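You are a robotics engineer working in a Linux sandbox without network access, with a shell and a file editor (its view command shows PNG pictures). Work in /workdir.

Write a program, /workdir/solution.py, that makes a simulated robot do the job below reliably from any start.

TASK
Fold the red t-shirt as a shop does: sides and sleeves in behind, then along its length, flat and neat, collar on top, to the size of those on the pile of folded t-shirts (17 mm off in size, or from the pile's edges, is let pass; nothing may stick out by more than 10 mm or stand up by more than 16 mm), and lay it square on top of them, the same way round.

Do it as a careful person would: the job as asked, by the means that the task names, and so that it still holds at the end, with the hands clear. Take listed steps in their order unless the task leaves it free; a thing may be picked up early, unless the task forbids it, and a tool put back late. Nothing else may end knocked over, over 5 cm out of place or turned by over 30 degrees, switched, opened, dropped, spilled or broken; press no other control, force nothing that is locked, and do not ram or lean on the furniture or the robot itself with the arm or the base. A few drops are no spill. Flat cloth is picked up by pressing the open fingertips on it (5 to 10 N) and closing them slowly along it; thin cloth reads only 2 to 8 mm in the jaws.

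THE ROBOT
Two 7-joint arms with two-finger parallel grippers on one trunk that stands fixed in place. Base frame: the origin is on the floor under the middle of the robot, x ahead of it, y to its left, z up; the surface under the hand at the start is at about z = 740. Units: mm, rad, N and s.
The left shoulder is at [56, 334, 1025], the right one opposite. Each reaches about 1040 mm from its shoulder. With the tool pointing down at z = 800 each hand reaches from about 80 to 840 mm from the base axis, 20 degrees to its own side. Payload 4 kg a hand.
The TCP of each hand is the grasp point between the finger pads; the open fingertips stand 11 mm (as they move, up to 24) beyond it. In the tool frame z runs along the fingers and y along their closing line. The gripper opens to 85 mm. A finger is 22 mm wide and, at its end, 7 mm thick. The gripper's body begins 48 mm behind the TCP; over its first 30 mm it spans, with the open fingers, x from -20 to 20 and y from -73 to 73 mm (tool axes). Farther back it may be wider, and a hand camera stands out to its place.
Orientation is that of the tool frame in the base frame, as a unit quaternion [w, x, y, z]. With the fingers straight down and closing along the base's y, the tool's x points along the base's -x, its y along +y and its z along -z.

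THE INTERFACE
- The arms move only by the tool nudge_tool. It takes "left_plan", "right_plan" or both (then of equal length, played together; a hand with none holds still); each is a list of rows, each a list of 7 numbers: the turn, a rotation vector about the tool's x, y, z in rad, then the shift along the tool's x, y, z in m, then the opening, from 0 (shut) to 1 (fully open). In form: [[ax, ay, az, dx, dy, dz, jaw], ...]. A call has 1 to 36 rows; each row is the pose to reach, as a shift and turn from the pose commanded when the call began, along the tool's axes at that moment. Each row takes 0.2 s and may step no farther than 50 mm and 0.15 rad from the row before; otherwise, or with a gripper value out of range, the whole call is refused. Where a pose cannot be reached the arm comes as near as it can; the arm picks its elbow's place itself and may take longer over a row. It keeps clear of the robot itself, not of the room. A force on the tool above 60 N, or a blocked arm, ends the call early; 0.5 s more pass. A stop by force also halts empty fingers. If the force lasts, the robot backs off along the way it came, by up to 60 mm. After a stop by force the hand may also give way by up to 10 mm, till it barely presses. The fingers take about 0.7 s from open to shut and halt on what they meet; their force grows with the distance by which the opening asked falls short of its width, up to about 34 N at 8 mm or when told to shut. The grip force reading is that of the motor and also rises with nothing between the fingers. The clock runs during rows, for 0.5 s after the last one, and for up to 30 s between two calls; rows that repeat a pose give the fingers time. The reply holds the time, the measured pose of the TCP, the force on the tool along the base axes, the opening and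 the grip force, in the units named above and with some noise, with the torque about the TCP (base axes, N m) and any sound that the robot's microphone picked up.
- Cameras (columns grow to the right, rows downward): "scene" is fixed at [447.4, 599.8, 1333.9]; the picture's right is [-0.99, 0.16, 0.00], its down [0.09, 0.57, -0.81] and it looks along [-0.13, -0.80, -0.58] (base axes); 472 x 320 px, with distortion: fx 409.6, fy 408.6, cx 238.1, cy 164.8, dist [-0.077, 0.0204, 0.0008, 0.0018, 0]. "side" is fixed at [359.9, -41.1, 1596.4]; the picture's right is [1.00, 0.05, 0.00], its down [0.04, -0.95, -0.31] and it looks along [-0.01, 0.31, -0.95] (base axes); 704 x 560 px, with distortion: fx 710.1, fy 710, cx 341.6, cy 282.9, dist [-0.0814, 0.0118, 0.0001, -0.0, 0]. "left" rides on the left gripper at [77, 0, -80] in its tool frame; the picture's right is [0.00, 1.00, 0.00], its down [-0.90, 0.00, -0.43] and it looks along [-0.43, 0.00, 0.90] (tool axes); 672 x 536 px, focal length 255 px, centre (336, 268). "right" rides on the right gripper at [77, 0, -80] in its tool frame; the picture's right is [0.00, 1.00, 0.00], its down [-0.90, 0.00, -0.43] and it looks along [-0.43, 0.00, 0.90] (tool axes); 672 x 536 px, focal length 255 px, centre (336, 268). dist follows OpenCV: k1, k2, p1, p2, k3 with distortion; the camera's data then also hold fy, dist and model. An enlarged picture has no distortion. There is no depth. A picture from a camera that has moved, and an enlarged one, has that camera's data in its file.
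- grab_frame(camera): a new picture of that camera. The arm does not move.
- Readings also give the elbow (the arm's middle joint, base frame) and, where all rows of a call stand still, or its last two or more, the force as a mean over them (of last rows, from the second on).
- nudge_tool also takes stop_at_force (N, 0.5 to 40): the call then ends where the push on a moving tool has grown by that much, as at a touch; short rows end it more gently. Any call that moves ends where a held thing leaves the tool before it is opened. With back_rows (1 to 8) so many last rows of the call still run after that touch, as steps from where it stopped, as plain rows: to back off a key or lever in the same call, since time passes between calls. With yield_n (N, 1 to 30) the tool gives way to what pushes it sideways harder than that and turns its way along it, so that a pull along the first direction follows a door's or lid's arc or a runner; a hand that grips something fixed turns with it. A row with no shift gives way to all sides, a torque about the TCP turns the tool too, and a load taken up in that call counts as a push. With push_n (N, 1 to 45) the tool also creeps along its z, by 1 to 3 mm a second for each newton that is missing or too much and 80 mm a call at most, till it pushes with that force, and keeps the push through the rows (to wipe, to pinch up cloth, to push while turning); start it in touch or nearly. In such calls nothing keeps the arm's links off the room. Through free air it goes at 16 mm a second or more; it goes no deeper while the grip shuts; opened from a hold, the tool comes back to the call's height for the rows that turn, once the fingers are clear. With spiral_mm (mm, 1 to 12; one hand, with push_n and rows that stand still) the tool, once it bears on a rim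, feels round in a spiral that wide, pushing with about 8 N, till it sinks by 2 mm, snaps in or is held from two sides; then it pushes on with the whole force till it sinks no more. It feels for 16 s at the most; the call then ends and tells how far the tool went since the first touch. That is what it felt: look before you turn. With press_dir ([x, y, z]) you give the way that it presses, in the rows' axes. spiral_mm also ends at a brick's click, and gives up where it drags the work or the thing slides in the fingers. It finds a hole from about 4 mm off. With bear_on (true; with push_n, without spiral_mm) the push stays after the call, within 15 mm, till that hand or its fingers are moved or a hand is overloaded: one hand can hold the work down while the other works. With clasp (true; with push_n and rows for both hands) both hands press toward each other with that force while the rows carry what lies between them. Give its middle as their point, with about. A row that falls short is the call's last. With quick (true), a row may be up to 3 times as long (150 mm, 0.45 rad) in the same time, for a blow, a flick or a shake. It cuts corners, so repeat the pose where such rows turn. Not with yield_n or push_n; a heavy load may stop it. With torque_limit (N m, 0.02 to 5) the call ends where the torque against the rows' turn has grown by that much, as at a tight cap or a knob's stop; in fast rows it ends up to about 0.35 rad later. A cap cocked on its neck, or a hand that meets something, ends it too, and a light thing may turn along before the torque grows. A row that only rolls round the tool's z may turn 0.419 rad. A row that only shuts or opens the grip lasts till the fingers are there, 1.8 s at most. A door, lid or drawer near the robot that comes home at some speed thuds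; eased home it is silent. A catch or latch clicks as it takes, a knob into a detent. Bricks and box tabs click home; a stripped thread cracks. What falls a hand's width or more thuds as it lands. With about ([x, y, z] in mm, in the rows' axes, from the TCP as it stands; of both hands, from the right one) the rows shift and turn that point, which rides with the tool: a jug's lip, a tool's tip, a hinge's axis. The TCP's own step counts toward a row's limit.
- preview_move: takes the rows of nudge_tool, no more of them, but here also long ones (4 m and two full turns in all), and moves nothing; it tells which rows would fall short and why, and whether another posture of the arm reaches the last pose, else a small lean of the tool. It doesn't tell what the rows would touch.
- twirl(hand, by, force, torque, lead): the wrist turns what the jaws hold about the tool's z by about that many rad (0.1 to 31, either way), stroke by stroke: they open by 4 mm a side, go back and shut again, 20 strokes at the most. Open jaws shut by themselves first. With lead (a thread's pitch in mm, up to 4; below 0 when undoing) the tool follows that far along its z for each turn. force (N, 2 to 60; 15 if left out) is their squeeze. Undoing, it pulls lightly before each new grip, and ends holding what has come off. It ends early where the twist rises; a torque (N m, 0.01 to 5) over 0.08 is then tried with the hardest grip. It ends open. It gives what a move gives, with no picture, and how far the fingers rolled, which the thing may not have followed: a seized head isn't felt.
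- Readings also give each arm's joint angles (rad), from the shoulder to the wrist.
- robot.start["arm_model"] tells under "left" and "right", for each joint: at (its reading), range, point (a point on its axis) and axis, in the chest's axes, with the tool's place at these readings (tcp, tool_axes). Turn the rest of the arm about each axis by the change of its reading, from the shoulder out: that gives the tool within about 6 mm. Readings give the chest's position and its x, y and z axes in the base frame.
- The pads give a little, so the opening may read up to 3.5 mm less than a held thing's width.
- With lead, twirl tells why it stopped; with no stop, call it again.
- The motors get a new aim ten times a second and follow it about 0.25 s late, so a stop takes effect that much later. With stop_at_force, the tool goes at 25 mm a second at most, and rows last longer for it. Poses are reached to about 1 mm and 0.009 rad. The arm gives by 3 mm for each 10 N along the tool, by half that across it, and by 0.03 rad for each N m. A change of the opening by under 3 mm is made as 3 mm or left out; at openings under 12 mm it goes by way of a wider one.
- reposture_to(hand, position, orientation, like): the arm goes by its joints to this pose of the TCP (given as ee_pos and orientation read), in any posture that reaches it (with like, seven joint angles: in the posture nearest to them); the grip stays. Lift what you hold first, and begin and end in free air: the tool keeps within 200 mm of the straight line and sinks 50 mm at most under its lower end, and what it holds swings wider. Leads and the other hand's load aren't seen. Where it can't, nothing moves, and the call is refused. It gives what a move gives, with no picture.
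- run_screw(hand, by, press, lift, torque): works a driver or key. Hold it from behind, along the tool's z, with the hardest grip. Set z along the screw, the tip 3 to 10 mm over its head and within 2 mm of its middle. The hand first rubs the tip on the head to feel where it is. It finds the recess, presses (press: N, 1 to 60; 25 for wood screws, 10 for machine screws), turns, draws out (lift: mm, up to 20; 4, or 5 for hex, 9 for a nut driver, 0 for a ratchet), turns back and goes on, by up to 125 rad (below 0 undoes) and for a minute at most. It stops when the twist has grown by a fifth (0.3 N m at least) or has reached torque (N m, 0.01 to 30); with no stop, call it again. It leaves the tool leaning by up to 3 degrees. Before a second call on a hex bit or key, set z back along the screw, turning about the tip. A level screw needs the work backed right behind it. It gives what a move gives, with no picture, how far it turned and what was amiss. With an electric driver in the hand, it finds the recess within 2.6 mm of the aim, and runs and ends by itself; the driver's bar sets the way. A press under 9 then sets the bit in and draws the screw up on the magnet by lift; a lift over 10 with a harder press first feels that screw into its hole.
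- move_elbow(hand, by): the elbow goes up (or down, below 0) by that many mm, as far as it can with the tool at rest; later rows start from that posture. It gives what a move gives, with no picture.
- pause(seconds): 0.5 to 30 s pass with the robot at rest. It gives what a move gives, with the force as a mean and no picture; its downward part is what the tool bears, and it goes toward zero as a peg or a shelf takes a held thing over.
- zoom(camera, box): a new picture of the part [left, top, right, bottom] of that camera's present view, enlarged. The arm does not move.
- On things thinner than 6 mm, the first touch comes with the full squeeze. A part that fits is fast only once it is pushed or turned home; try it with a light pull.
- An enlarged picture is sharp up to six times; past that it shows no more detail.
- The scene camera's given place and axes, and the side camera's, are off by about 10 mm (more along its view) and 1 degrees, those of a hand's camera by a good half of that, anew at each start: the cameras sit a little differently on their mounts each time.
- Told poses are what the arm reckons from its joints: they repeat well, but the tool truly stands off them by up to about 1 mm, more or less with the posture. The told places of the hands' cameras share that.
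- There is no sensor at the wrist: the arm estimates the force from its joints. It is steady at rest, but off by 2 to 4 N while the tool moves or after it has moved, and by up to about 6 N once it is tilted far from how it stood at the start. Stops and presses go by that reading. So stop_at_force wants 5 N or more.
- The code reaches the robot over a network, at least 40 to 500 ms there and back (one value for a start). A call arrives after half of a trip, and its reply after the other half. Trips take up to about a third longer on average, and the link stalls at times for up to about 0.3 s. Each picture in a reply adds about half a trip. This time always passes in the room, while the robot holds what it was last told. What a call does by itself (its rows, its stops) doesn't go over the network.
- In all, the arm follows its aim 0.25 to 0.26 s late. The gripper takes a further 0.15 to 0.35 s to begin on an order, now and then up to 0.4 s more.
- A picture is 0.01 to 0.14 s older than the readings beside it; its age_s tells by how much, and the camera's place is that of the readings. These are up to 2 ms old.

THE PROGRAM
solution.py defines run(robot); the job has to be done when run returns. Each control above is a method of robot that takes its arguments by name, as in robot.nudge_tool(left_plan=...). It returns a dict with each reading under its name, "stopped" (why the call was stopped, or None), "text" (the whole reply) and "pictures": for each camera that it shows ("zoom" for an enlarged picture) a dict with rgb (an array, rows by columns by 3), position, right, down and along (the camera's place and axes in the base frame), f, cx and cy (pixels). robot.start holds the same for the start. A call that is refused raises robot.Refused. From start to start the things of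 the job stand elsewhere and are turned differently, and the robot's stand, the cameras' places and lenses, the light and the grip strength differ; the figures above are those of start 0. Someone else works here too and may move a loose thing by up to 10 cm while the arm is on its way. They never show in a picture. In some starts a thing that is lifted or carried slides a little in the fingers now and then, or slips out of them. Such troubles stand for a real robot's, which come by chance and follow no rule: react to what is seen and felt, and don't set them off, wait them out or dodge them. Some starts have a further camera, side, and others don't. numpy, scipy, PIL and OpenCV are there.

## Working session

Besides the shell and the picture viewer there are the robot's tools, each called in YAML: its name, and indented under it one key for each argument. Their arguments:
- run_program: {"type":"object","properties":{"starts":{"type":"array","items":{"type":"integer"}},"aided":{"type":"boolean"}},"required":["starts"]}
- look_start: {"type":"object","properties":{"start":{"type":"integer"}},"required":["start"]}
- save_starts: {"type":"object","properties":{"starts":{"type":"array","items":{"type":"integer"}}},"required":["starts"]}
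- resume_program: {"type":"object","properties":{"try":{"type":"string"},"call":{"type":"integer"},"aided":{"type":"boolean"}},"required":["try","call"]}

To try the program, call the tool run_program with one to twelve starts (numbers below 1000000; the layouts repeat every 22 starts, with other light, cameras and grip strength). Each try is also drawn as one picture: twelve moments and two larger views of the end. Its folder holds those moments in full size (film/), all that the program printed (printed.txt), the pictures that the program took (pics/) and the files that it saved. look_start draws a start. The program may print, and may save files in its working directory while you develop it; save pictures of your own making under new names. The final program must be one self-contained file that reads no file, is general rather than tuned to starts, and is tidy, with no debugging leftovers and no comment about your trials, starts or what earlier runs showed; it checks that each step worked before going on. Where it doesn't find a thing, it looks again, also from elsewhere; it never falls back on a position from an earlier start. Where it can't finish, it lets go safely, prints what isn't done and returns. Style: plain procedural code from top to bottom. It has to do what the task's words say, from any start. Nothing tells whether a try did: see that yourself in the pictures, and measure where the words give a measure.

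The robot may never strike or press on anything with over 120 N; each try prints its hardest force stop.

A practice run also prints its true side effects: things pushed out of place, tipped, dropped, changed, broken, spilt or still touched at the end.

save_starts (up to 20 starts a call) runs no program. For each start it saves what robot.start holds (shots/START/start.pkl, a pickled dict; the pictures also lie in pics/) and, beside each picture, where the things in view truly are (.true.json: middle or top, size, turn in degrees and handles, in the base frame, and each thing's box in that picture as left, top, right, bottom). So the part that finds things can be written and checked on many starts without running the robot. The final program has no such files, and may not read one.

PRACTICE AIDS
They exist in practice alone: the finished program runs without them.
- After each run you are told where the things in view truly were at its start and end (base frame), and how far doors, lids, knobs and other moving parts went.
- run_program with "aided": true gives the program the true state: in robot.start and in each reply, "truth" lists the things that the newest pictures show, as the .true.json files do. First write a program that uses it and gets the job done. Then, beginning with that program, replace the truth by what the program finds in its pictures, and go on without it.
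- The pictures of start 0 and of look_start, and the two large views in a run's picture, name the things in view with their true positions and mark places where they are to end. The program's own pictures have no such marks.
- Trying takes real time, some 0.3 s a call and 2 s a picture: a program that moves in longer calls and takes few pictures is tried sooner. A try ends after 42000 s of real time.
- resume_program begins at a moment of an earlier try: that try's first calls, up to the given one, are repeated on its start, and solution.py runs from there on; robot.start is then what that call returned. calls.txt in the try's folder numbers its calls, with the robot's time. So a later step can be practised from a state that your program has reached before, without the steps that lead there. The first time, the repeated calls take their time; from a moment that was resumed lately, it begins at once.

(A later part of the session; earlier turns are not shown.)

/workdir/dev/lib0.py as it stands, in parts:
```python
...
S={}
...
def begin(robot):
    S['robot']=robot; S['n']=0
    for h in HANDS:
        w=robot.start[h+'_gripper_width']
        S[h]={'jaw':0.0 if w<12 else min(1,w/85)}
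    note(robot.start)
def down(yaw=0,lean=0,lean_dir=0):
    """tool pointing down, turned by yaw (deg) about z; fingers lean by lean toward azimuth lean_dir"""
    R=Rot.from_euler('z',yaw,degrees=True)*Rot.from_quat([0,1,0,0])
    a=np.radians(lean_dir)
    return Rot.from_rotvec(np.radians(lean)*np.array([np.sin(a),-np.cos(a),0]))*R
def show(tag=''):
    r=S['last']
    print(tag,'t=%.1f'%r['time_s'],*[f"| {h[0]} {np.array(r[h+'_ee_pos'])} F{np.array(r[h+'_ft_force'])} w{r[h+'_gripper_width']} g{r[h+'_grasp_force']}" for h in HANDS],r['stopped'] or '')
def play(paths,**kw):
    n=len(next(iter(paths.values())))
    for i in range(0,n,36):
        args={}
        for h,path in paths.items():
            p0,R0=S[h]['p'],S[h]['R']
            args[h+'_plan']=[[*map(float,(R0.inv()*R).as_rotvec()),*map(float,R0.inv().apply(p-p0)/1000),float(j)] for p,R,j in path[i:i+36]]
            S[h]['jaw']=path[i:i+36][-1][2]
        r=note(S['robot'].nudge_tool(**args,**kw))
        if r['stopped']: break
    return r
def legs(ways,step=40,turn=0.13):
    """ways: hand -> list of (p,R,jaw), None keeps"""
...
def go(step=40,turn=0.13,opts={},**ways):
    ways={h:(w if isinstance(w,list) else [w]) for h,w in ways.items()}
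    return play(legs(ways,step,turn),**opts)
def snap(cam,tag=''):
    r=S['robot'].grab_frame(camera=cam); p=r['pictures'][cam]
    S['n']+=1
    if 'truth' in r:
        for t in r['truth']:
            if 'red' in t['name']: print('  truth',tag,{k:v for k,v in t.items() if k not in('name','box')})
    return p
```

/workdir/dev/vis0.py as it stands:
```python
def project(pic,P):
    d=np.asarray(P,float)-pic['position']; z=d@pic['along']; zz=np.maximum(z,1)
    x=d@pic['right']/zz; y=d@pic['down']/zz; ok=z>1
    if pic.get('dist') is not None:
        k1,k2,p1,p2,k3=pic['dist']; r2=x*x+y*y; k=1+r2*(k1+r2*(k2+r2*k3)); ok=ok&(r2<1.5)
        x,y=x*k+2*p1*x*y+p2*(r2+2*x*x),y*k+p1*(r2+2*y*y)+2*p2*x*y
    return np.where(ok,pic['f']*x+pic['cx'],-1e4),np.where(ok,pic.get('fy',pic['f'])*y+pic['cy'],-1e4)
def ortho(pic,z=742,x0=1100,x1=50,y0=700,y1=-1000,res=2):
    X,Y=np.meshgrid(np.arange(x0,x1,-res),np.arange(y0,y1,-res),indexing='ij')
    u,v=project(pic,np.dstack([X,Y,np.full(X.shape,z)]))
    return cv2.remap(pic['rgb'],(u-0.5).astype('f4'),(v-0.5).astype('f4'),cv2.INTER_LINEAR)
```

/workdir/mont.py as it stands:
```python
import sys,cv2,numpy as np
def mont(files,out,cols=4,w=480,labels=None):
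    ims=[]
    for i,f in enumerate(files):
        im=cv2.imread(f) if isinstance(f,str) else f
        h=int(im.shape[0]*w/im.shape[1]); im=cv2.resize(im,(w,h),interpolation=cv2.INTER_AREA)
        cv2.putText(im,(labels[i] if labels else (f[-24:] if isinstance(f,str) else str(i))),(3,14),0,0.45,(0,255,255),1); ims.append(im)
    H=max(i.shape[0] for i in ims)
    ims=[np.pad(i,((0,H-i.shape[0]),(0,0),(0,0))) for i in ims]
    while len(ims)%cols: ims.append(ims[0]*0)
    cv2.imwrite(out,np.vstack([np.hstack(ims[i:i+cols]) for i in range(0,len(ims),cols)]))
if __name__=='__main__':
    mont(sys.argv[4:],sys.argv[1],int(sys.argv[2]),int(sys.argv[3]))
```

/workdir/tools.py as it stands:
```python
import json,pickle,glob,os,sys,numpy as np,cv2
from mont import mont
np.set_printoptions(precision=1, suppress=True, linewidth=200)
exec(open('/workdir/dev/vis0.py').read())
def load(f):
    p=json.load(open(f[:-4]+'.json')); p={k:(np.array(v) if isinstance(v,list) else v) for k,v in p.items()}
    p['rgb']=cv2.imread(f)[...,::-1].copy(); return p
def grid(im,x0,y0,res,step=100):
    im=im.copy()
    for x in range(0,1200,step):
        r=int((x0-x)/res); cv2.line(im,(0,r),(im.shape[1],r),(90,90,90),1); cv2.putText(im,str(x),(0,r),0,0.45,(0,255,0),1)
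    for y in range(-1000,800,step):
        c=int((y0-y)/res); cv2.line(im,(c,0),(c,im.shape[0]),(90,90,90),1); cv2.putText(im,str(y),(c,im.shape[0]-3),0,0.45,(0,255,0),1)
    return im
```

run_program:
  starts: [0]
  aided: true

```text
start 0: the program ran to its end; ended at 24 s after 11 calls; force stops 0; side effects: child tee is still touched; picture: runs/005_start0/film.png
truly, at the start (base frame, mm): red t-shirt middle [438.0, 69.0, 762.0], its own corners (two of the hem, then the upper outer ends) [[389.0, 51.0, 745.0], [405.0, 64.0, 742.0], [487.0, 21.0, 741.0], [338.0, 126.0, 741.0]], the middle of its top edge [475.0, 122.0, 742.0], 23% lying open; folded teal t-shirt middle [531.0, -301.0, 771.0], turned -65.0 degrees; folded yellow t-shirt middle [538.0, -295.0, 750.0], turned -68.0 degrees
truly, at the end (base frame, mm): red t-shirt middle [451.0, 101.0, 1059.0], its own corners (two of the hem, then the upper outer ends) [[436.0, 159.0, 1005.0], [366.0, 97.0, 856.0], [473.0, 145.0, 863.0], [430.0, 95.0, 1247.0]], the middle of its top edge [524.0, 60.0, 1066.0], 13% lying open; folded teal t-shirt middle [531.0, -301.0, 771.0], turned -65.0 degrees; folded yellow t-shirt middle [538.0, -295.0, 750.0], turned -68.0 degrees
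s far along as the tool got
pinch t=13.2 | l [345.9  99.3 768.3] F[-1.1 -1.9  6.4] w8.4 g4.6 | r [ 499.6 -299.8 1000.1] F[ 2.4  0.  -0.9] w85.2 g0.0 
ght_grasp_force: 0.0
right_joint angles: [-0.325, 0.415, -0.571, 1.557, 0.232, 1.237, 2.859]
right_elbow: [215.8, -388.9, 1411.0]
left joints allow a turn about the tool's z of: [1.745, -6.283]
chest position: [0.1, -0.1, 1024.9]
chest axes: [[1.0, 0.0, 0.0001], [0.0, 1.0, 0.0], [-0.0001, 0.0, 1.0]]
  truth  {'centre': [437.0, 67.0, 763.0], 'corners': [[351.0, 14.0, 752.0], [461.0, -33.0, 746.0], [529.0, 137.0, 742.0], [399.0, 178.0, 752.0]], 'top_z': 809.0, 'own_corners': [[389.0, 51.0, 745.0], [405.0, 64.0, 742.0], [487.0, 21.0, 741.0], [340.0, 109.0, 741.0]], 'lies_open': 0.21, 'neck': [474.0, 122.0, 743.0]}
111.20968747138977
up t=15.5 | l [380.3 100.1 997.9] F[-0.3 -0.2 -1.5] w5.6 g31.1 | r [ 499.7 -299.8 1000.1] F[ 2.2 -0.2 -1.1] w85.2 g0.1 
  truth  {'centre': [435.0, 65.0, 826.0], 'corners': [[329.0, 63.0, 779.0], [454.0, -35.0, 741.0], [538.0, 66.0, 747.0], [431.0, 144.0, 879.0]], 'top_z': 993.0, 'own_corners': [[338.0, 55.0, 777.0], [404.0, 65.0, 742.0], [487.0, 21.0, 741.0], [374.0, 104.0, 965.0]], 'lies_open': 0.17, 'neck': [401.0, 108.0, 765.0]}
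136.32170152664185
up t=18.5 | l [ 420.9   98.4 1279.7] F[-0.3 -0.7 -1.5] w5.6 g31.7 | r [ 499.6 -299.8 1000. ] F[ 2.1 -0.4 -0.8] w85.2 g0.1 
  truth  {'centre': [453.0, 102.0, 1060.0], 'corners': [[373.0, 65.0, 926.0], [413.0, -1.0, 861.0], [539.0, 117.0, 1012.0], [437.0, 178.0, 912.0]], 'top_z': 1278.0, 'own_corners': [[407.0, 159.0, 1005.0], [411.0, 11.0, 860.0], [441.0, 153.0, 866.0], [430.0, 95.0, 1247.0]], 'lies_open': 0.13, 'neck': [527.0, 106.0, 1064.0]}
170.86901593208313
look t=22.9 | l [ 421.    98.6 1279.2] F[ 0.6  1.2 -0.2] w5.6 g31.0 | r [ 499.7 -298.6 1000.3] F[3.  0.8 0. ] w85.2 g0.1 
  truth  {'centre': [451.0, 100.0, 1059.0], 'corners': [[358.0, 108.0, 890.0], [393.0, 42.0, 897.0], [529.0, 65.0, 1057.0], [483.0, 170.0, 910.0]], 'top_z': 1278.0, 'own_corners': [[434.0, 160.0, 1005.0], [366.0, 88.0, 856.0], [472.0, 147.0, 863.0], [430.0, 95.0, 1247.0]], 'lies_open': 0.13, 'neck': [525.0, 63.0, 1066.0]}
  truth  {'centre': [451.0, 101.0, 1059.0], 'corners': [[357.0, 111.0, 890.0], [392.0, 44.0, 897.0], [529.0, 65.0, 1057.0], [483.0, 170.0, 910.0]], 'top_z': 1278.0, 'own_corners': [[434.0, 160.0, 1005.0], [365.0, 91.0, 856.0], [471.0, 147.0, 863.0], [430.0, 95.0, 1247.0]], 'lies_open': 0.13, 'neck': [525.0, 62.0, 1066.0]}
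217.33999347686768
```

```bash
cd /workdir; ./last.sh
```

```text
runs/005_start0
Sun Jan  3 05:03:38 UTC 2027
above t=2.6 | l [344.7  99.8 784.4] F[0.3 1.  0.7] w43.1 g0.0 | r [ 499.7 -299.9 1000.1] F[ 2.4  0.1 -0.9] w85.2 g0.1 
touch t=4.6 | l [345.3  99.7 766.3] F[ 0.4 -1.   3.9] w43.1 g0.3 | r [ 499.6 -299.8 1000.1] F[ 2.3  0.  -0.8] w85.2 g0.1 stopped in row 6 (left hand): the force on the tool changed by as much as was asked; the commanded pose now lies on the row's line, as far along as the tool got
 about the tool's z of: [1.745, -6.283]
chest position: [0.2, -0.1, 1024.9]
chest axes: [[1.0, 0.0, 0.0], [0.0, 1.0, 0.0], [0.0, 0.0, 1.0]]
stopped in row 6 (left hand): the force on the tool changed by as much as was asked; the commanded pose now lies on the row's line, as far along as the tool got
pinch t=13.2 | l [345.9  99.3 768.3] F[-1.1 -1.9  6.4] w8.4 g4.6 | r [ 499.6 -299.8 1000.1] F[ 2.4  0.  -0.9] w85.2 g0.0 
ght_grasp_force: 0.0
right_joint angles: [-0.325, 0.415, -0.571, 1.557, 0.232, 1.237, 2.859]
right_elbow: [215.8, -388.9, 1411.0]
left joints allow a turn about the tool's z of: [1.745, -6.283]
chest position: [0.1, -0.1, 1024.9]
chest axes: [[1.0, 0.0, 0.0001], [0.0, 1.0, 0.0], [-0.0001, 0.0, 1.0]]
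  truth  {'centre': [437.0, 67.0, 763.0], 'corners': [[351.0, 14.0, 752.0], [461.0, -33.0, 746.0], [529.0, 137.0, 742.0], [399.0, 178.0, 752.0]], 'top_z': 809.0, 'own_corners': [[389.0, 51.0, 745.0], [405.0, 64.0, 742.0], [487.0, 21.0, 741.0], [340.0, 109.0, 741.0]], 'lies_open': 0.21, 'neck': [474.0, 122.0, 743.0]}
111.20968747138977
up t=15.5 | l [380.3 100.1 997.9] F[-0.3 -0.2 -1.5] w5.6 g31.1 | r [ 499.7 -299.8 1000.1] F[ 2.2 -0.2 -1.1] w85.2 g0.1 
  truth  {'centre': [435.0, 65.0, 826.0], 'corners': [[329.0, 63.0, 779.0], [454.0, -35.0, 741.0], [538.0, 66.0, 747.0], [431.0, 144.0, 879.0]], 'top_z': 993.0, 'own_corners': [[338.0, 55.0, 777.0], [404.0, 65.0, 742.0], [487.0, 21.0, 741.0], [374.0, 104.0, 965.0]], 'lies_open': 0.17, 'neck': [401.0, 108.0, 765.0]}
136.32170152664185
up t=18.5 | l [ 420.9   98.4 1279.7] F[-0.3 -0.7 -1.5] w5.6 g31.7 | r [ 499.6 -299.8 1000. ] F[ 2.1 -0.4 -0.8] w85.2 g0.1 
  truth  {'centre': [453.0, 102.0, 1060.0], 'corners': [[373.0, 65.0, 926.0], [413.0, -1.0, 861.0], [539.0, 117.0, 1012.0], [437.0, 178.0, 912.0]], 'top_z': 1278.0, 'own_corners': [[407.0, 159.0, 1005.0], [411.0, 11.0, 860.0], [441.0, 153.0, 866.0], [430.0, 95.0, 1247.0]], 'lies_open': 0.13, 'neck': [527.0, 106.0, 1064.0]}
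170.86901593208313
look t=22.9 | l [ 421.    98.6 1279.2] F[ 0.6  1.2 -0.2] w5.6 g31.0 | r [ 499.7 -298.6 1000.3] F[3.  0.8 0. ] w85.2 g0.1 
  truth  {'centre': [451.0, 100.0, 1059.0], 'corners': [[358.0, 108.0, 890.0], [393.0, 42.0, 897.0], [529.0, 65.0, 1057.0], [483.0, 170.0, 910.0]], 'top_z': 1278.0, 'own_corners': [[434.0, 160.0, 1005.0], [366.0, 88.0, 856.0], [472.0, 147.0, 863.0], [430.0, 95.0, 1247.0]], 'lies_open': 0.13, 'neck': [525.0, 63.0, 1066.0]}
  truth  {'centre': [451.0, 101.0, 1059.0], 'corners': [[357.0, 111.0, 890.0], [392.0, 44.0, 897.0], [529.0, 65.0, 1057.0], [483.0, 170.0, 910.0]], 'top_z': 1278.0, 'own_corners': [[434.0, 160.0, 1005.0], [365.0, 91.0, 856.0], [471.0, 147.0, 863.0], [430.0, 95.0, 1247.0]], 'lies_open': 0.13, 'neck': [525.0, 62.0, 1066.0]}
217.33999347686768
```

View /workdir/tmp/m.jpg

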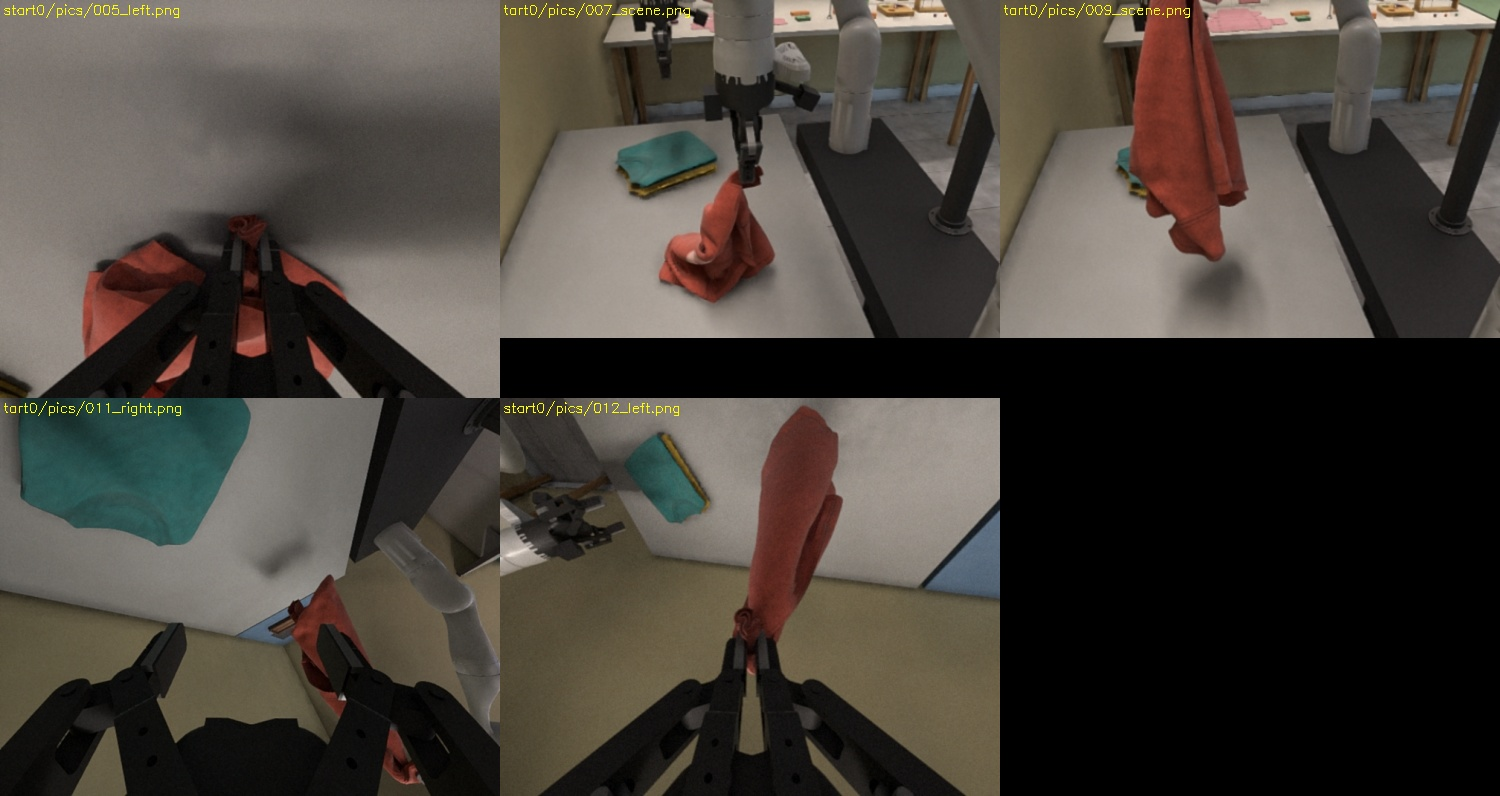

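save_starts:
  starts: [22,44,66,88,110,132,154,176,198,220,242]

```text
shots/22: start.pkl, pics/000_scene.true.json, pics/000_right.true.json, pics/000_left.true.json, pics/000_side.true.json
shots/44: start.pkl, pics/000_scene.true.json, pics/000_right.true.json, pics/000_left.true.json, pics/000_side.true.json
shots/66: start.pkl, pics/000_scene.true.json, pics/000_right.true.json, pics/000_left.true.json, pics/000_side.true.json
shots/88: start.pkl, pics/000_scene.true.json, pics/000_right.true.json, pics/000_left.true.json, pics/000_side.true.json
shots/110: start.pkl, pics/000_scene.true.json, pics/000_right.true.json, pics/000_left.true.json, pics/000_side.true.json
shots/132: start.pkl, pics/000_scene.true.json, pics/000_right.true.json, pics/000_left.true.json, pics/000_side.true.json
shots/154: start.pkl, pics/000_scene.true.json, pics/000_right.true.json, pics/000_left.true.json, pics/000_side.true.json
shots/176: start.pkl, pics/000_scene.true.json, pics/000_right.true.json, pics/000_left.true.json, pics/000_side.true.json
shots/198: start.pkl, pics/000_scene.true.json, pics/000_right.true.json, pics/000_left.true.json, pics/000_side.true.json
shots/220: start.pkl, pics/000_scene.true.json, pics/000_right.true.json, pics/000_left.true.json, pics/000_side.true.json
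shots/242: start.pkl, pics/000_scene.true.json, pics/000_right.true.json, pics/000_left.true.json, pics/000_side.true.json
```

```bash
cd /workdir; python3 -c "
from tools import *
for s in range(0,243,22):
    d=pickle.load(open(f'shots/{s}/start.pkl','rb'))
    t=json.load(open(f'shots/{s}/pics/000_right.true.json'))['things']
    print(s,d['left_ee_pos'],d['right_ee_pos'],[ (c,np.round(p['position'],1).tolist(),p['f']) for c,p in d['pictures'].items() if c in('scene','left')],list(d['pictures']),[(o['centre'],o.get('yaw')) for o in t[:2]])
"
```

```text
0 [397.9, 229.7, 1094.7] [534.3, -97.4, 997.6] [('scene', [447.4, 599.8, 1333.9], 409.6), ('left', [321.4, 228.8, 1174.3], 254.7)] ['scene', 'right', 'left', 'side'] [([438.0, 69.0, 762.0], None), ([531.0, -301.0, 771.0], -65.0)]
22 [481.0, 253.2, 1067.8] [450.9, -92.2, 1048.5] [('scene', [219.8, 527.5, 1440.6], 409.6), ('left', [404.4, 251.8, 1147.6], 254.7)] ['scene', 'right', 'left', 'side'] [([438.0, 69.0, 762.0], None), ([531.0, -301.0, 771.0], -65.0)]
44 [515.2, 362.0, 1006.6] [443.2, -122.6, 1099.5] [('scene', [-117.9, 497.6, 1335.9], 409.6), ('left', [438.6, 360.7, 1086.3], 254.7)] ['scene', 'right', 'left', 'side'] [([438.0, 69.0, 762.0], None), ([531.0, -301.0, 771.0], -65.0)]
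66 [446.2, 309.3, 1080.6] [443.3, -120.6, 1099.0] [('scene', [99.6, -258.6, 1512.6], 409.6), ('left', [369.5, 307.8, 1160.4], 254.7)] ['scene', 'right', 'left', 'side'] [([438.0, 69.0, 762.0], None), ([531.0, -301.0, 771.0], -65.0)]
88 [431.3, 331.3, 1055.1] [534.8, -95.1, 1007.7] [('scene', [37.8, 398.4, 1489.2], 409.6), ('left', [354.7, 330.1, 1134.8], 254.7)] ['scene', 'right', 'left', 'side'] [([438.0, 69.0, 762.0], None), ([531.0, -301.0, 771.0], -65.0)]
110 [457.3, 292.0, 1034.6] [435.5, -146.4, 1076.4] [('scene', [708.8, -151.0, 1505.8], 409.6), ('left', [381.2, 290.9, 1114.7], 254.7)] ['scene', 'right', 'left', 'side'] [([438.0, 69.0, 762.0], None), ([531.0, -301.0, 771.0], -65.0)]
132 [432.8, 328.7, 1054.8] [452.6, -79.1, 1071.3] [('scene', [24.1, -321.6, 1367.5], 409.6), ('left', [356.2, 327.6, 1134.8], 254.7)] ['scene', 'right', 'left', 'side'] [([438.0, 69.0, 762.0], None), ([531.0, -301.0, 771.0], -65.0)]
154 [515.1, 357.3, 1036.7] [525.8, -136.1, 997.1] [('scene', [719.0, -440.0, 1284.8], 409.6), ('left', [439.3, 355.9, 1114.8], 254.7)] ['scene', 'right', 'left', 'side'] [([438.0, 69.0, 762.0], None), ([531.0, -301.0, 771.0], -65.0)]
176 [498.7, 380.7, 1016.5] [529.7, -119.5, 1007.1] [('scene', [361.8, 747.4, 1338.2], 409.6), ('left', [421.8, 380.0, 1096.1], 254.7)] ['scene', 'right', 'left', 'side'] [([438.0, 69.0, 762.0], None), ([531.0, -301.0, 771.0], -65.0)]
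198 [510.3, 294.7, 995.4] [535.5, -88.4, 996.0] [('scene', [152.1, 474.0, 1464.6], 409.6), ('left', [433.6, 293.7, 1075.1], 254.7)] ['scene', 'right', 'left', 'side'] [([438.0, 69.0, 762.0], None), ([531.0, -301.0, 771.0], -65.0)]
220 [521.0, 299.3, 1020.4] [537.3, -82.3, 995.0] [('scene', [-18.5, 445.0, 1383.9], 409.6), ('left', [444.0, 298.1, 1100.2], 254.7)] ['scene', 'right', 'left', 'side'] [([438.0, 69.0, 762.0], None), ([531.0, -301.0, 771.0], -65.0)]
242 [461.2, 285.4, 1038.5] [521.1, -153.8, 1030.3] [('scene', [112.6, -287.9, 1502.1], 409.6), ('left', [384.7, 284.6, 1118.4], 254.7)] ['scene', 'right', 'left', 'side'] [([438.0, 69.0, 762.0], None), ([531.0, -301.0, 771.0], -65.0)]
```

```bash
cd /workdir; python3 - <<'E'
s=open('dev/lib0.py').read()
s=s[:s.index('def snap(')]
s=s.replace('''r['stopped'] or '')''','''(r['stopped'] or '')[:90])''')
s+='''
def truth():
    for t in S['last'].get('truth',[]):
        if 'red' in t['name']: return {k:np.array(v) for k,v in t.items() if k!='name'}
def snap(cam,tag=''):
    r=S['robot'].grab_frame(camera=cam); p=r['pictures'][cam]
    S['last']['truth']=r.get('truth',[])
    t=truth()
    if t: print('  truth',tag,t['own_corners'].astype(int).tolist(),'neck',t['neck'],'open',t['lies_open'],'top',t['top_z'],{k:v for k,v in t.items() if k not in ('own_corners','neck','lies_open','top_z','corners','centre','box')},'real %.0f'%(time.time()-T0))
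    return p
T0=time.time()
FP={0:(397.9,229.7),22:(481.0,253.2),44:(515.2,362.0),66:(446.2,309.3),88:(431.3,331.3),110:(457.3,292.0),132:(432.8,328.7),154:(515.1,357.3),176:(498.7,380.7),198:(510.3,294.7),220:(521.0,299.3),242:(461.2,285.4)}
def variant(robot):
    p=robot.start['left_ee_pos']; return min(FP,key=lambda k:np.hypot(FP[k][0]-p[0],FP[k][1]-p[1]))//22
def pinch(z=764,rows=4,**at):
    """at: hand -> (xy,R,jaw)"""
    a=legs({h:[([*xy[:2],max(S[h]['p'][2]-100,850)],R,j),([*xy[:2],z+14],),([*xy[:2],z],)] for h,(xy,R,j) in at.items()},step=[48,45,7],turn=0.14)
    for h,(xy,R,j) in at.items():
        p=a[h][-1][0]
        a[h]+=[(p,R,j)]+[(p+[0,0,1.0*k/rows],R,j*(1-k/rows)) for k in range(1,rows+1)]
    play(a); show('pinch')
'''
open('dev/lib0.py','w').write(s)
E
cat > dev/e3.py <<'E'
def run(robot):
    begin(robot); v=variant(robot); print('variant',v,time.ctime())
    if v==2:
        pinch(left=([345,100],down(0),0.5))
        go(left=[([340,200,800],),([340,330,800],)],step=45); snap('right')
        t=truth(); n=t['neck']
        go(right=([450,50,1100],down(0))); snap('right')
        go(left=[([480,330,1230],down(0,20,0)),([700,330,1000],down(0)),([700,330,800],)],step=45); snap('right')
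        return
    pinch(left=([345,100],down(0),0.5),rows=4 if v<2 else 1)
    go(left=[([400,60,1000],),([480,-50,1230],down(0,25,-45)),([480,-50,1230],),([480,-50,1190],),([480,380,790],down(0))],right=[([450,-300,1100],down(0))]*4+[([450,100,1100],down(0))],step=45); show('laid'); snap('right')
    c=truth()['own_corners']; k=1 if v==1 else 2
    d=S['left']['p'][:2]-c[k][:2]; d/=np.linalg.norm(d)
    pinch(right=(c[k][:2]+d*15,down(0),0.5),rows=4 if v<2 else 1)
    go(left=[([480,330,1150],),([480,350,1150],)],right=[([480,-10,1150],),([480,-30,1150],)],step=45); show('up'); snap('scene')
    go(left=([480,420,1150],),right=([480,-100,1150],),step=5,opts=dict(stop_at_force=6)); show('taut'); snap('scene')
    w=(S['left']['p'][1]-S['right']['p'][1])/2-8
    go(left=[([700,130+w,1080],),([350,130+w,780],),(None,None,0.5),([350,130+w,850],),([450,150+w,1150],)],right=[([700,130-w,1080],),([350,130-w,780],),(None,None,0.5),([350,130-w,850],),([450,100,1150],)],step=45); show('laid'); snap('right')
E
cat dev/lib0.py dev/e3.py > solution.py
```

```text
(no output)
```

run_program:
  starts: [0,22,44,66]
  aided: true

```text
start 0: the program ran to its end; ended at 31 s after 10 calls; force stops 0; side effects: child tee is still touched; picture: runs/007_start0/film.png
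truly, at the start (base frame, mm): red t-shirt middle [438.0, 69.0, 762.0], its own corners (two of the hem, then the upper outer ends) [[389.0, 51.0, 745.0], [405.0, 64.0, 742.0], [487.0, 21.0, 741.0], [338.0, 126.0, 741.0]], the middle of its top edge [475.0, 122.0, 742.0], 23% lying open; folded teal t-shirt middle [531.0, -301.0, 771.0], turned -65.0 degrees; folded yellow t-shirt middle [538.0, -295.0, 750.0], turned -68.0 degrees
truly, at the end (base frame, mm): red t-shirt middle [632.0, 112.0, 1058.0], its own corners (two of the hem, then the upper outer ends) [[584.0, 114.0, 944.0], [609.0, -87.0, 1042.0], [623.0, -47.0, 1067.0], [621.0, 331.0, 1069.0]], the middle of its top edge [690.0, 119.0, 1013.0], 28% lying open; folded teal t-shirt middle [531.0, -301.0, 771.0], turned -65.0 degrees; folded yellow t-shirt middle [538.0, -295.0, 750.0], turned -68.0 degrees
variant 0 Sun Jan  3 05:05:56 2027
pinch t=9.9 | l [345.8  98.6 768.2] F[-1.2 -0.8 10.3] w5.9 g18.2 | r [534.2 -97.4 997.6] F[1.3 0.1 0.2] w85.2 g0.0 
laid t=16.3 | l [480.  381.2 787.6] F[-0.1 -0.5  0.2] w5.3 g34.7 | r [ 449.5  100.  1099.3] F[ 1.5 -1.6  0.6] w85.2 g0.0 
  truth  [[506, 215, 741], [475, -13, 742], [479, 49, 741], [473, 387, 756]] neck [571. 204. 742.] open 0.38 top 782.0 {} real 195
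pinch t=22.4 | l [480.1 381.  788.4] F[-0.8 -2.  -0.6] w5.3 g33.4 | r [480.6  67.6 769.6] F[3.9 2.3 8. ] w5.9 g20.0 
up t=25.2 | l [ 479.7  343.1 1151.4] F[ 0.6 -8.3 -1.6] w5.3 g34.2 | r [ 479.1  -26.1 1148.2] F[ 2.5  8.9 -0.2] w5.3 g33.2 
  truth  [[441, 131, 982], [470, -67, 1086], [485, -27, 1110], [474, 347, 1118]] neck [ 550.  145. 1047.] open 0.29 top 1144.0 {} real 326
taut t=27.2 | l [ 478.6  347.6 1151.8] F[-1.7 -7.6  0.2] w5.3 g33.7 | r [ 476.4  -31.9 1150.9] F[2.6 8.1 0.1] w5.3 g34.2 stopped in row 4 (left hand): the force on the tool changed by as much as was asked; the c
  truth  [[436, 131, 993], [470, -73, 1087], [483, -32, 1112], [472, 350, 1119]] neck [ 552.  137. 1069.] open 0.29 top 1146.0 {} real 356
laid t=30.1 | l [ 627.4  327.6 1102.4] F[-2.  -6.8 -0.1] w5.3 g33.7 | r [ 616.8  -46.2 1105.3] F[2.2 7.4 1. ] w5.3 g33.9 
  truth  [[581, 114, 944], [609, -87, 1042], [623, -47, 1067], [621, 331, 1069]] neck [ 690.  119. 1012.] open 0.28 top 1100.0 {} real 399

start 22: the program ran to its end; ended at 34 s after 10 calls; force stops 0; side effects: child tee is still touched; picture: runs/007_start22/film.png
truly, at the start (base frame, mm): red t-shirt middle [438.0, 69.0, 762.0], its own corners (two of the hem, then the upper outer ends) [[389.0, 51.0, 745.0], [405.0, 64.0, 742.0], [487.0, 21.0, 741.0], [338.0, 126.0, 741.0]], the middle of its top edge [475.0, 122.0, 742.0], 23% lying open; folded teal t-shirt middle [531.0, -301.0, 771.0], turned -65.0 degrees; folded yellow t-shirt middle [538.0, -295.0, 750.0], turned -68.0 degrees
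truly, at the end (base frame, mm): red t-shirt middle [670.0, 163.0, 988.0], its own corners (two of the hem, then the upper outer ends) [[609.0, 137.0, 926.0], [628.0, -79.0, 1075.0], [685.0, 49.0, 794.0], [655.0, 353.0, 1057.0]], the middle of its top edge [726.0, 247.0, 882.0], 25% lying open; folded teal t-shirt middle [531.0, -301.0, 771.0], turned -65.0 degrees; folded yellow t-shirt middle [538.0, -295.0, 750.0], turned -68.0 degrees
variant 1 Sun Jan  3 05:05:57 2027
pinch t=10.0 | l [345.2  98.9 767.4] F[0.  0.8 5.8] w6.8 g9.6 | r [ 450.8  -92.2 1048.5] F[ 1.3 -0.2  0.6] w85.2 g0.1 
laid t=16.4 | l [480.5 381.  787.4] F[-1.1 -0.3 -0.8] w6.4 g8.4 | r [ 449.5   99.8 1099.6] F[-0.2 -3.1  1.3] w85.2 g0.0 
  truth  [[482, 203, 742], [372, 9, 743], [505, 37, 741], [473, 386, 755]] neck [583. 194. 748.] open 0.43 top 785.0 {} real 195
pinch t=23.5 | l [480.4 381.  787.9] F[-0.7  0.5 -1.3] w6.4 g8.7 | r [377.   24.7 767.1] F[-0.3  0.9  4.6] w3.6 g20.7 
up t=26.5 | l [ 481.   349.1 1150. ] F[-0.4 -2.2  0.4] w6.4 g8.4 | r [ 482.   -27.6 1147.5] F[-2.4 -1.3 -0.7] w3.6 g20.7 
  truth  [[456, 169, 941], [478, -29, 1121], [517, 83, 827], [473, 353, 1117]] neck [562. 283. 926.] open 0.21 top 1147.0 {} real 316
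taut t=29.9 | l [ 480.6  380.8 1149.5] F[-0.1 -5.3 -0.2] w6.8 g9.3 | r [ 480.   -60.9 1149.7] F[-1.1  2.4 -0.2] w3.6 g21.0 stopped in row 9 (right hand): the force on the tool changed by as much as was asked; the 
  truth  [[439, 159, 983], [476, -62, 1124], [525, 79, 852], [473, 380, 1116]] neck [554. 272. 946.] open 0.25 top 1147.0 {} real 348
laid t=33.2 | l [ 663.2  352.4 1091.2] F[ 0.7 -2.   0.6] w6.8 g9.3 | r [ 632.7  -77.6 1101. ] F[-1.7  1.2  1.3] w3.6 g20.9 
  truth  [[613, 136, 926], [628, -79, 1075], [682, 49, 794], [655, 353, 1057]] neck [727. 247. 882.] open 0.24 top 1098.0 {} real 385

start 44: the program ran to its end; ended at 22 s after 7 calls; force stops 0; side effects: child tee is still touched; picture: runs/007_start44/film.png
truly, at the start (base frame, mm): red t-shirt middle [438.0, 69.0, 762.0], its own corners (two of the hem, then the upper outer ends) [[389.0, 51.0, 745.0], [405.0, 64.0, 742.0], [487.0, 21.0, 741.0], [338.0, 127.0, 741.0]], the middle of its top edge [475.0, 123.0, 742.0], 23% lying open; folded teal t-shirt middle [531.0, -301.0, 771.0], turned -65.0 degrees; folded yellow t-shirt middle [538.0, -295.0, 750.0], turned -68.0 degrees
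truly, at the end (base frame, mm): red t-shirt middle [664.0, 344.0, 762.0], its own corners (two of the hem, then the upper outer ends) [[704.0, 378.0, 741.0], [472.0, 342.0, 742.0], [575.0, 340.0, 741.0], [690.0, 339.0, 769.0]], the middle of its top edge [744.0, 354.0, 742.0], 25% lying open
variant 2 Sun Jan  3 05:05:56 2027
pinch t=10.2 | l [345.   98.7 767.7] F[0.8 0.3 7.4] w6.3 g12.4 | r [ 443.1 -122.6 1099.6] F[0.9 0.1 0.2] w85.0 g0.0 
  truth  [[323, 160, 752], [359, 174, 742], [470, 55, 748], [334, 336, 766]] neck [452. 233. 743.] open 0.29 top 803.0 {} real 149
  truth  [[323, 160, 752], [359, 174, 742], [470, 55, 748], [334, 336, 766]] neck [452. 233. 743.] open 0.29 top 803.0 {} real 179
  truth  [[704, 378, 741], [472, 342, 742], [575, 340, 741], [690, 339, 769]] neck [744. 354. 742.] open 0.25 top 799.0 {} real 272

start 66: the program ran to its end; ended at 25 s after 10 calls; force stops 0; side effects: child tee is still touched; picture: runs/007_start66/film.png
truly, at the start (base frame, mm): red t-shirt middle [438.0, 69.0, 762.0], its own corners (two of the hem, then the upper outer ends) [[389.0, 51.0, 745.0], [405.0, 64.0, 742.0], [487.0, 21.0, 741.0], [338.0, 127.0, 741.0]], the middle of its top edge [475.0, 123.0, 742.0], 23% lying open; folded teal t-shirt middle [531.0, -301.0, 771.0], turned -65.0 degrees; folded yellow t-shirt middle [538.0, -295.0, 750.0], turned -68.0 degrees
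truly, at the end (base frame, mm): red t-shirt middle [606.0, -64.0, 906.0], its own corners (two of the hem, then the upper outer ends) [[565.0, -63.0, 742.0], [545.0, -77.0, 947.0], [582.0, -119.0, 1038.0], [536.0, -7.0, 741.0]], the middle of its top edge [649.0, -95.0, 829.0], 13% lying open; folded teal t-shirt middle [531.0, -301.0, 771.0], turned -65.0 degrees; folded yellow t-shirt middle [538.0, -295.0, 750.0], turned -68.0 degrees
variant 3 Sun Jan  3 05:05:55 2027
pinch t=4.2 | l [345.   98.7 767.3] F[1.9 0.2 3.6] w7.1 g15.5 | r [ 443.2 -120.6 1099.1] F[0.6 0.3 0.4] w85.2 g0.1 
laid t=11.2 | l [481.1 379.5 789.2] F[ 0.4 -0.7 -0.2] w6.8 g14.6 | r [ 451.    98.9 1100.5] F[ 0.7  2.5 -0.8] w85.2 g0.1 
  truth  [[529, 229, 742], [336, 60, 742], [507, 66, 744], [473, 386, 757]] neck [571. 193. 782.] open 0.36 top 791.0 {} real 112
pinch t=15.9 | l [481.  379.5 789.2] F[ 0.4 -0.9  0.1] w6.8 g13.9 | r [506.8  83.9 770.3] F[-0.1  3.7  8. ] w4.3 g14.2 
up t=19.1 | l [ 479.1  343.2 1151.1] F[  1.  -10.3   0.9] w7.1 g15.9 | r [ 478.5  -25.6 1147.5] F[ 0.4 12.9 -2.6] w3.7 g42.7 
  truth  [[462, 222, 917], [410, -52, 987], [449, -57, 1062], [468, 341, 1119]] neck [ 541.  150. 1044.] open 0.22 top 1148.0 {} real 238
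taut t=21.0 | l [ 479.9  376.3 1150.1] F[ 1.9 -1.9 -1.5] w0.0 g3.0 | r [ 480.5  -56.  1146.5] F[-1.   1.5  0.7] w3.7 g42.9 stopped in row 6 (left hand): the held thing left the tool; the commanded pose is now the 
  truth  [[420, -85, 787], [411, -79, 990], [447, -110, 1083], [468, -40, 743]] neck [514. -70. 875.] open 0.11 top 1148.0 {} real 267
laid t=24.7 | l [ 662.4  345.7 1091.6] F[ 0.5  0.4 -1.4] w0.0 g34.6 | r [ 627.   -70.6 1101. ] F[ 0.3  2.4 -1. ] w3.7 g42.7 
  truth  [[565, -63, 742], [545, -76, 947], [582, -119, 1037], [536, -7, 741]] neck [650. -95. 829.] open 0.13 top 1102.0 {} real 299
```

```bash
cd /workdir; python3 mont.py tmp/m.jpg 4 450 $(ls runs/007_start{0,22,66,44}/pics/*.png | grep -v /000_)
```

```text
(no output)
```

View /workdir/tmp/m.jpg

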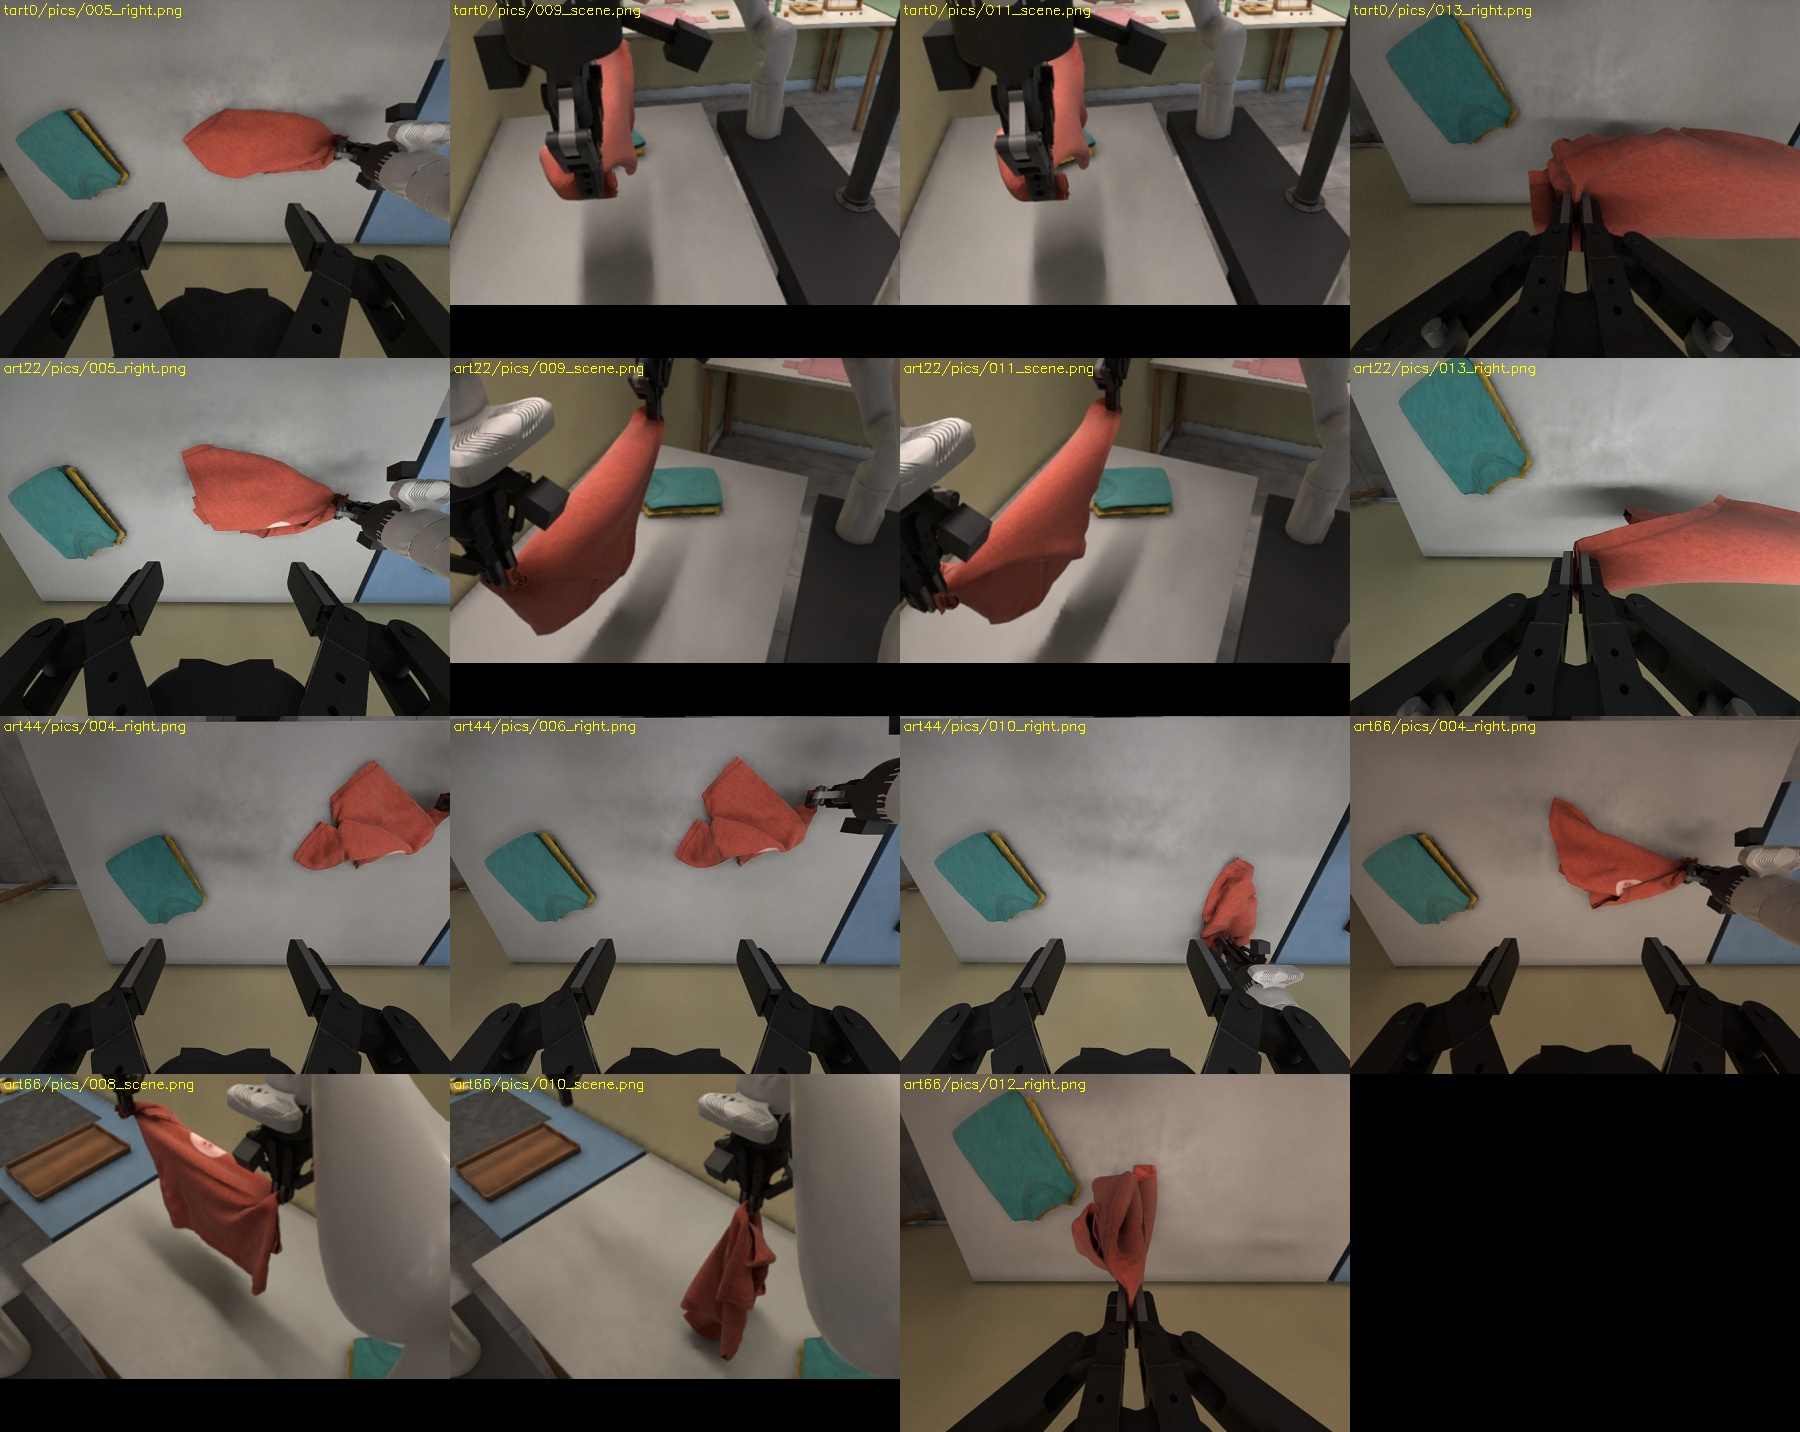

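```bash
cd /workdir; python3 - <<'E'
s=open('dev/lib0.py').read()
s=s[:s.index('def pinch(')]
s=s.replace("        if r['stopped']: break\n","        for h in paths:\n            e=np.linalg.norm(S[h]['p']-paths[h][i:i+36][-1][0])\n            if e>10 and 'stop_at_force' not in kw: print('SHORT',h,round(e),[l[:250] for l in r['text'].split('\\n') if not l.startswith(('left_','right_','chest','time_s'))])\n        if r['stopped']: break\n")
s+='''
SH={'left':np.array([58,332,1025.]),'right':np.array([58,-332,1025.])}
def feasible(h,p,R):
    z=R.apply([0,0,1]); w=np.asarray(p)-310*z-SH[h]; d=np.linalg.norm(w)
    if not 270<d<715: return False
    u=w/d; up=np.array([0,0,1.])-u*u[2]; up/=np.linalg.norm(up)
    b=np.arccos((d*d+314**2-421**2)/(2*d*314))
    return (u*np.cos(b)-up*np.sin(b))@z>np.cos(np.radians(105))
def P(h,p,yaw=0,jaw=None):
    p=np.array(p,float); d=p-SH[h]; az=np.degrees(np.arctan2(d[1],d[0]))
    for lean in range(0,85,2):
        R=down(yaw,lean,az)
        if feasible(h,p,R): break
    return (p,R,jaw)
def mv(step=45,opts={},**w):
    return go(step=step,turn=0.42 if opts.get('quick') else 0.14,opts=opts,**{h:[P(h,*(a if isinstance(a,tuple) else (a,))) for a in l] for h,l in w.items()})
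Q=dict(quick=True)
def pinch(z=765,**at):
    """at: hand -> (xy,R,jaw)"""
    go(step=110,turn=0.4,opts=Q,**{h:([*xy[:2],850],R,j) for h,(xy,R,j) in at.items()})
    a=legs({h:[([*xy[:2],z+14],),([*xy[:2],z],)] for h,(xy,R,j) in at.items()},step=[45,7],turn=0.14)
    for h,(xy,R,j) in at.items():
        p=a[h][-1][0]
        a[h]+=[(p,R,j),(p,R,0)]
    play(a); show('pinch')
'''
open('dev/lib0.py','w').write(s)
E
cat > dev/e4.py <<'E'
def unit(v): return v/np.linalg.norm(v)
def letgo_look(tag):
    l,r=S['left']['p'],S['right']['p']
    go(left=[(None,None,0.5),(l+[0,0,80],)],right=[(None,None,0.5),(r+[0,0,80],)],step=45)
    mv(120,Q,left=[[400,480,1100]],right=[([420,100,1200],0,1.0)]); snap('right',tag)
def run(robot):
    begin(robot); v=variant(robot); print('variant',v,time.ctime())
    j=[0.3,0.4,0.55][v%3]; away=(v//3)%2; fast=v//6
    st,op=(80,Q) if fast else (45,{})
    pinch(left=([340,100],down(0),j))
    mv(st,op,left=[[400,60,1000],[480,-50,1230],[480,-50,1230],[480,-50,1190],[480,380,790]],right=[[450,-300,1100]]*4+[[450,100,1100]]); snap('right','one')
    c=truth()['own_corners']
    q=c[1][:2]+unit(S['left']['p'][:2]-c[1][:2])*15
    w=np.linalg.norm(q-S['left']['p'][:2])/2+10
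    pinch(right=(q,down(0),j))
    a,b=(300,680) if away else (700,320)
    path=lambda s:[[480,160+s*w,1100],[a,160+s*w,1100],[a,160+s*w,1100],[b,160+s*w,785]]
    mv(st,op,left=path(1),right=path(-1)); show('diag')
    go(right=[(None,None,0.5),(S['right']['p']+[0,0,80],)],step=45)
    mv(120,Q,right=[([400,60,1150],0,1.0)]); snap('right','diag')
    t=truth(); c=t['own_corners']
    q=c[2][:2]+unit(t['centre'][:2]-c[2][:2])*15
    pinch(right=(q,down(0),j))
    w=195
    path=lambda s:[[500,160+s*w,1120],[720,160+s*w,1100],[720,160+s*w,1100],[330,160+s*w,780]]
    mv(st,op,left=path(1),right=path(-1)); show('cuffs')
    letgo_look('cuffs')
    t=truth(); c=t['own_corners']
    q=[c[k][:2]+unit(t['centre'][:2]-c[k][:2])*18 for k in (0,1)]
    q.sort(key=lambda p:-p[1]); w=max(100,np.linalg.norm(q[0]-q[1])/2)
    pinch(left=(q[0],down(0),j),right=(q[1],down(0),j))
    a,b=(250,720) if away else (740,280)
    path=lambda s:[[500,160+s*w,1180],[a,160+s*w,1180],[a,160+s*w,1180],[b,160+s*w,780]]
    mv(st,op,left=path(1),right=path(-1)); show('hems')
    letgo_look('hems')
E
cat dev/lib0.py dev/e4.py > solution.py; sed -i 's/^def run(robot):/def run(robot):\n    main(robot); print(" "*1500+"\\n"*1500)\ndef main(robot):/' solution.py
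```

```text
(no output)
```

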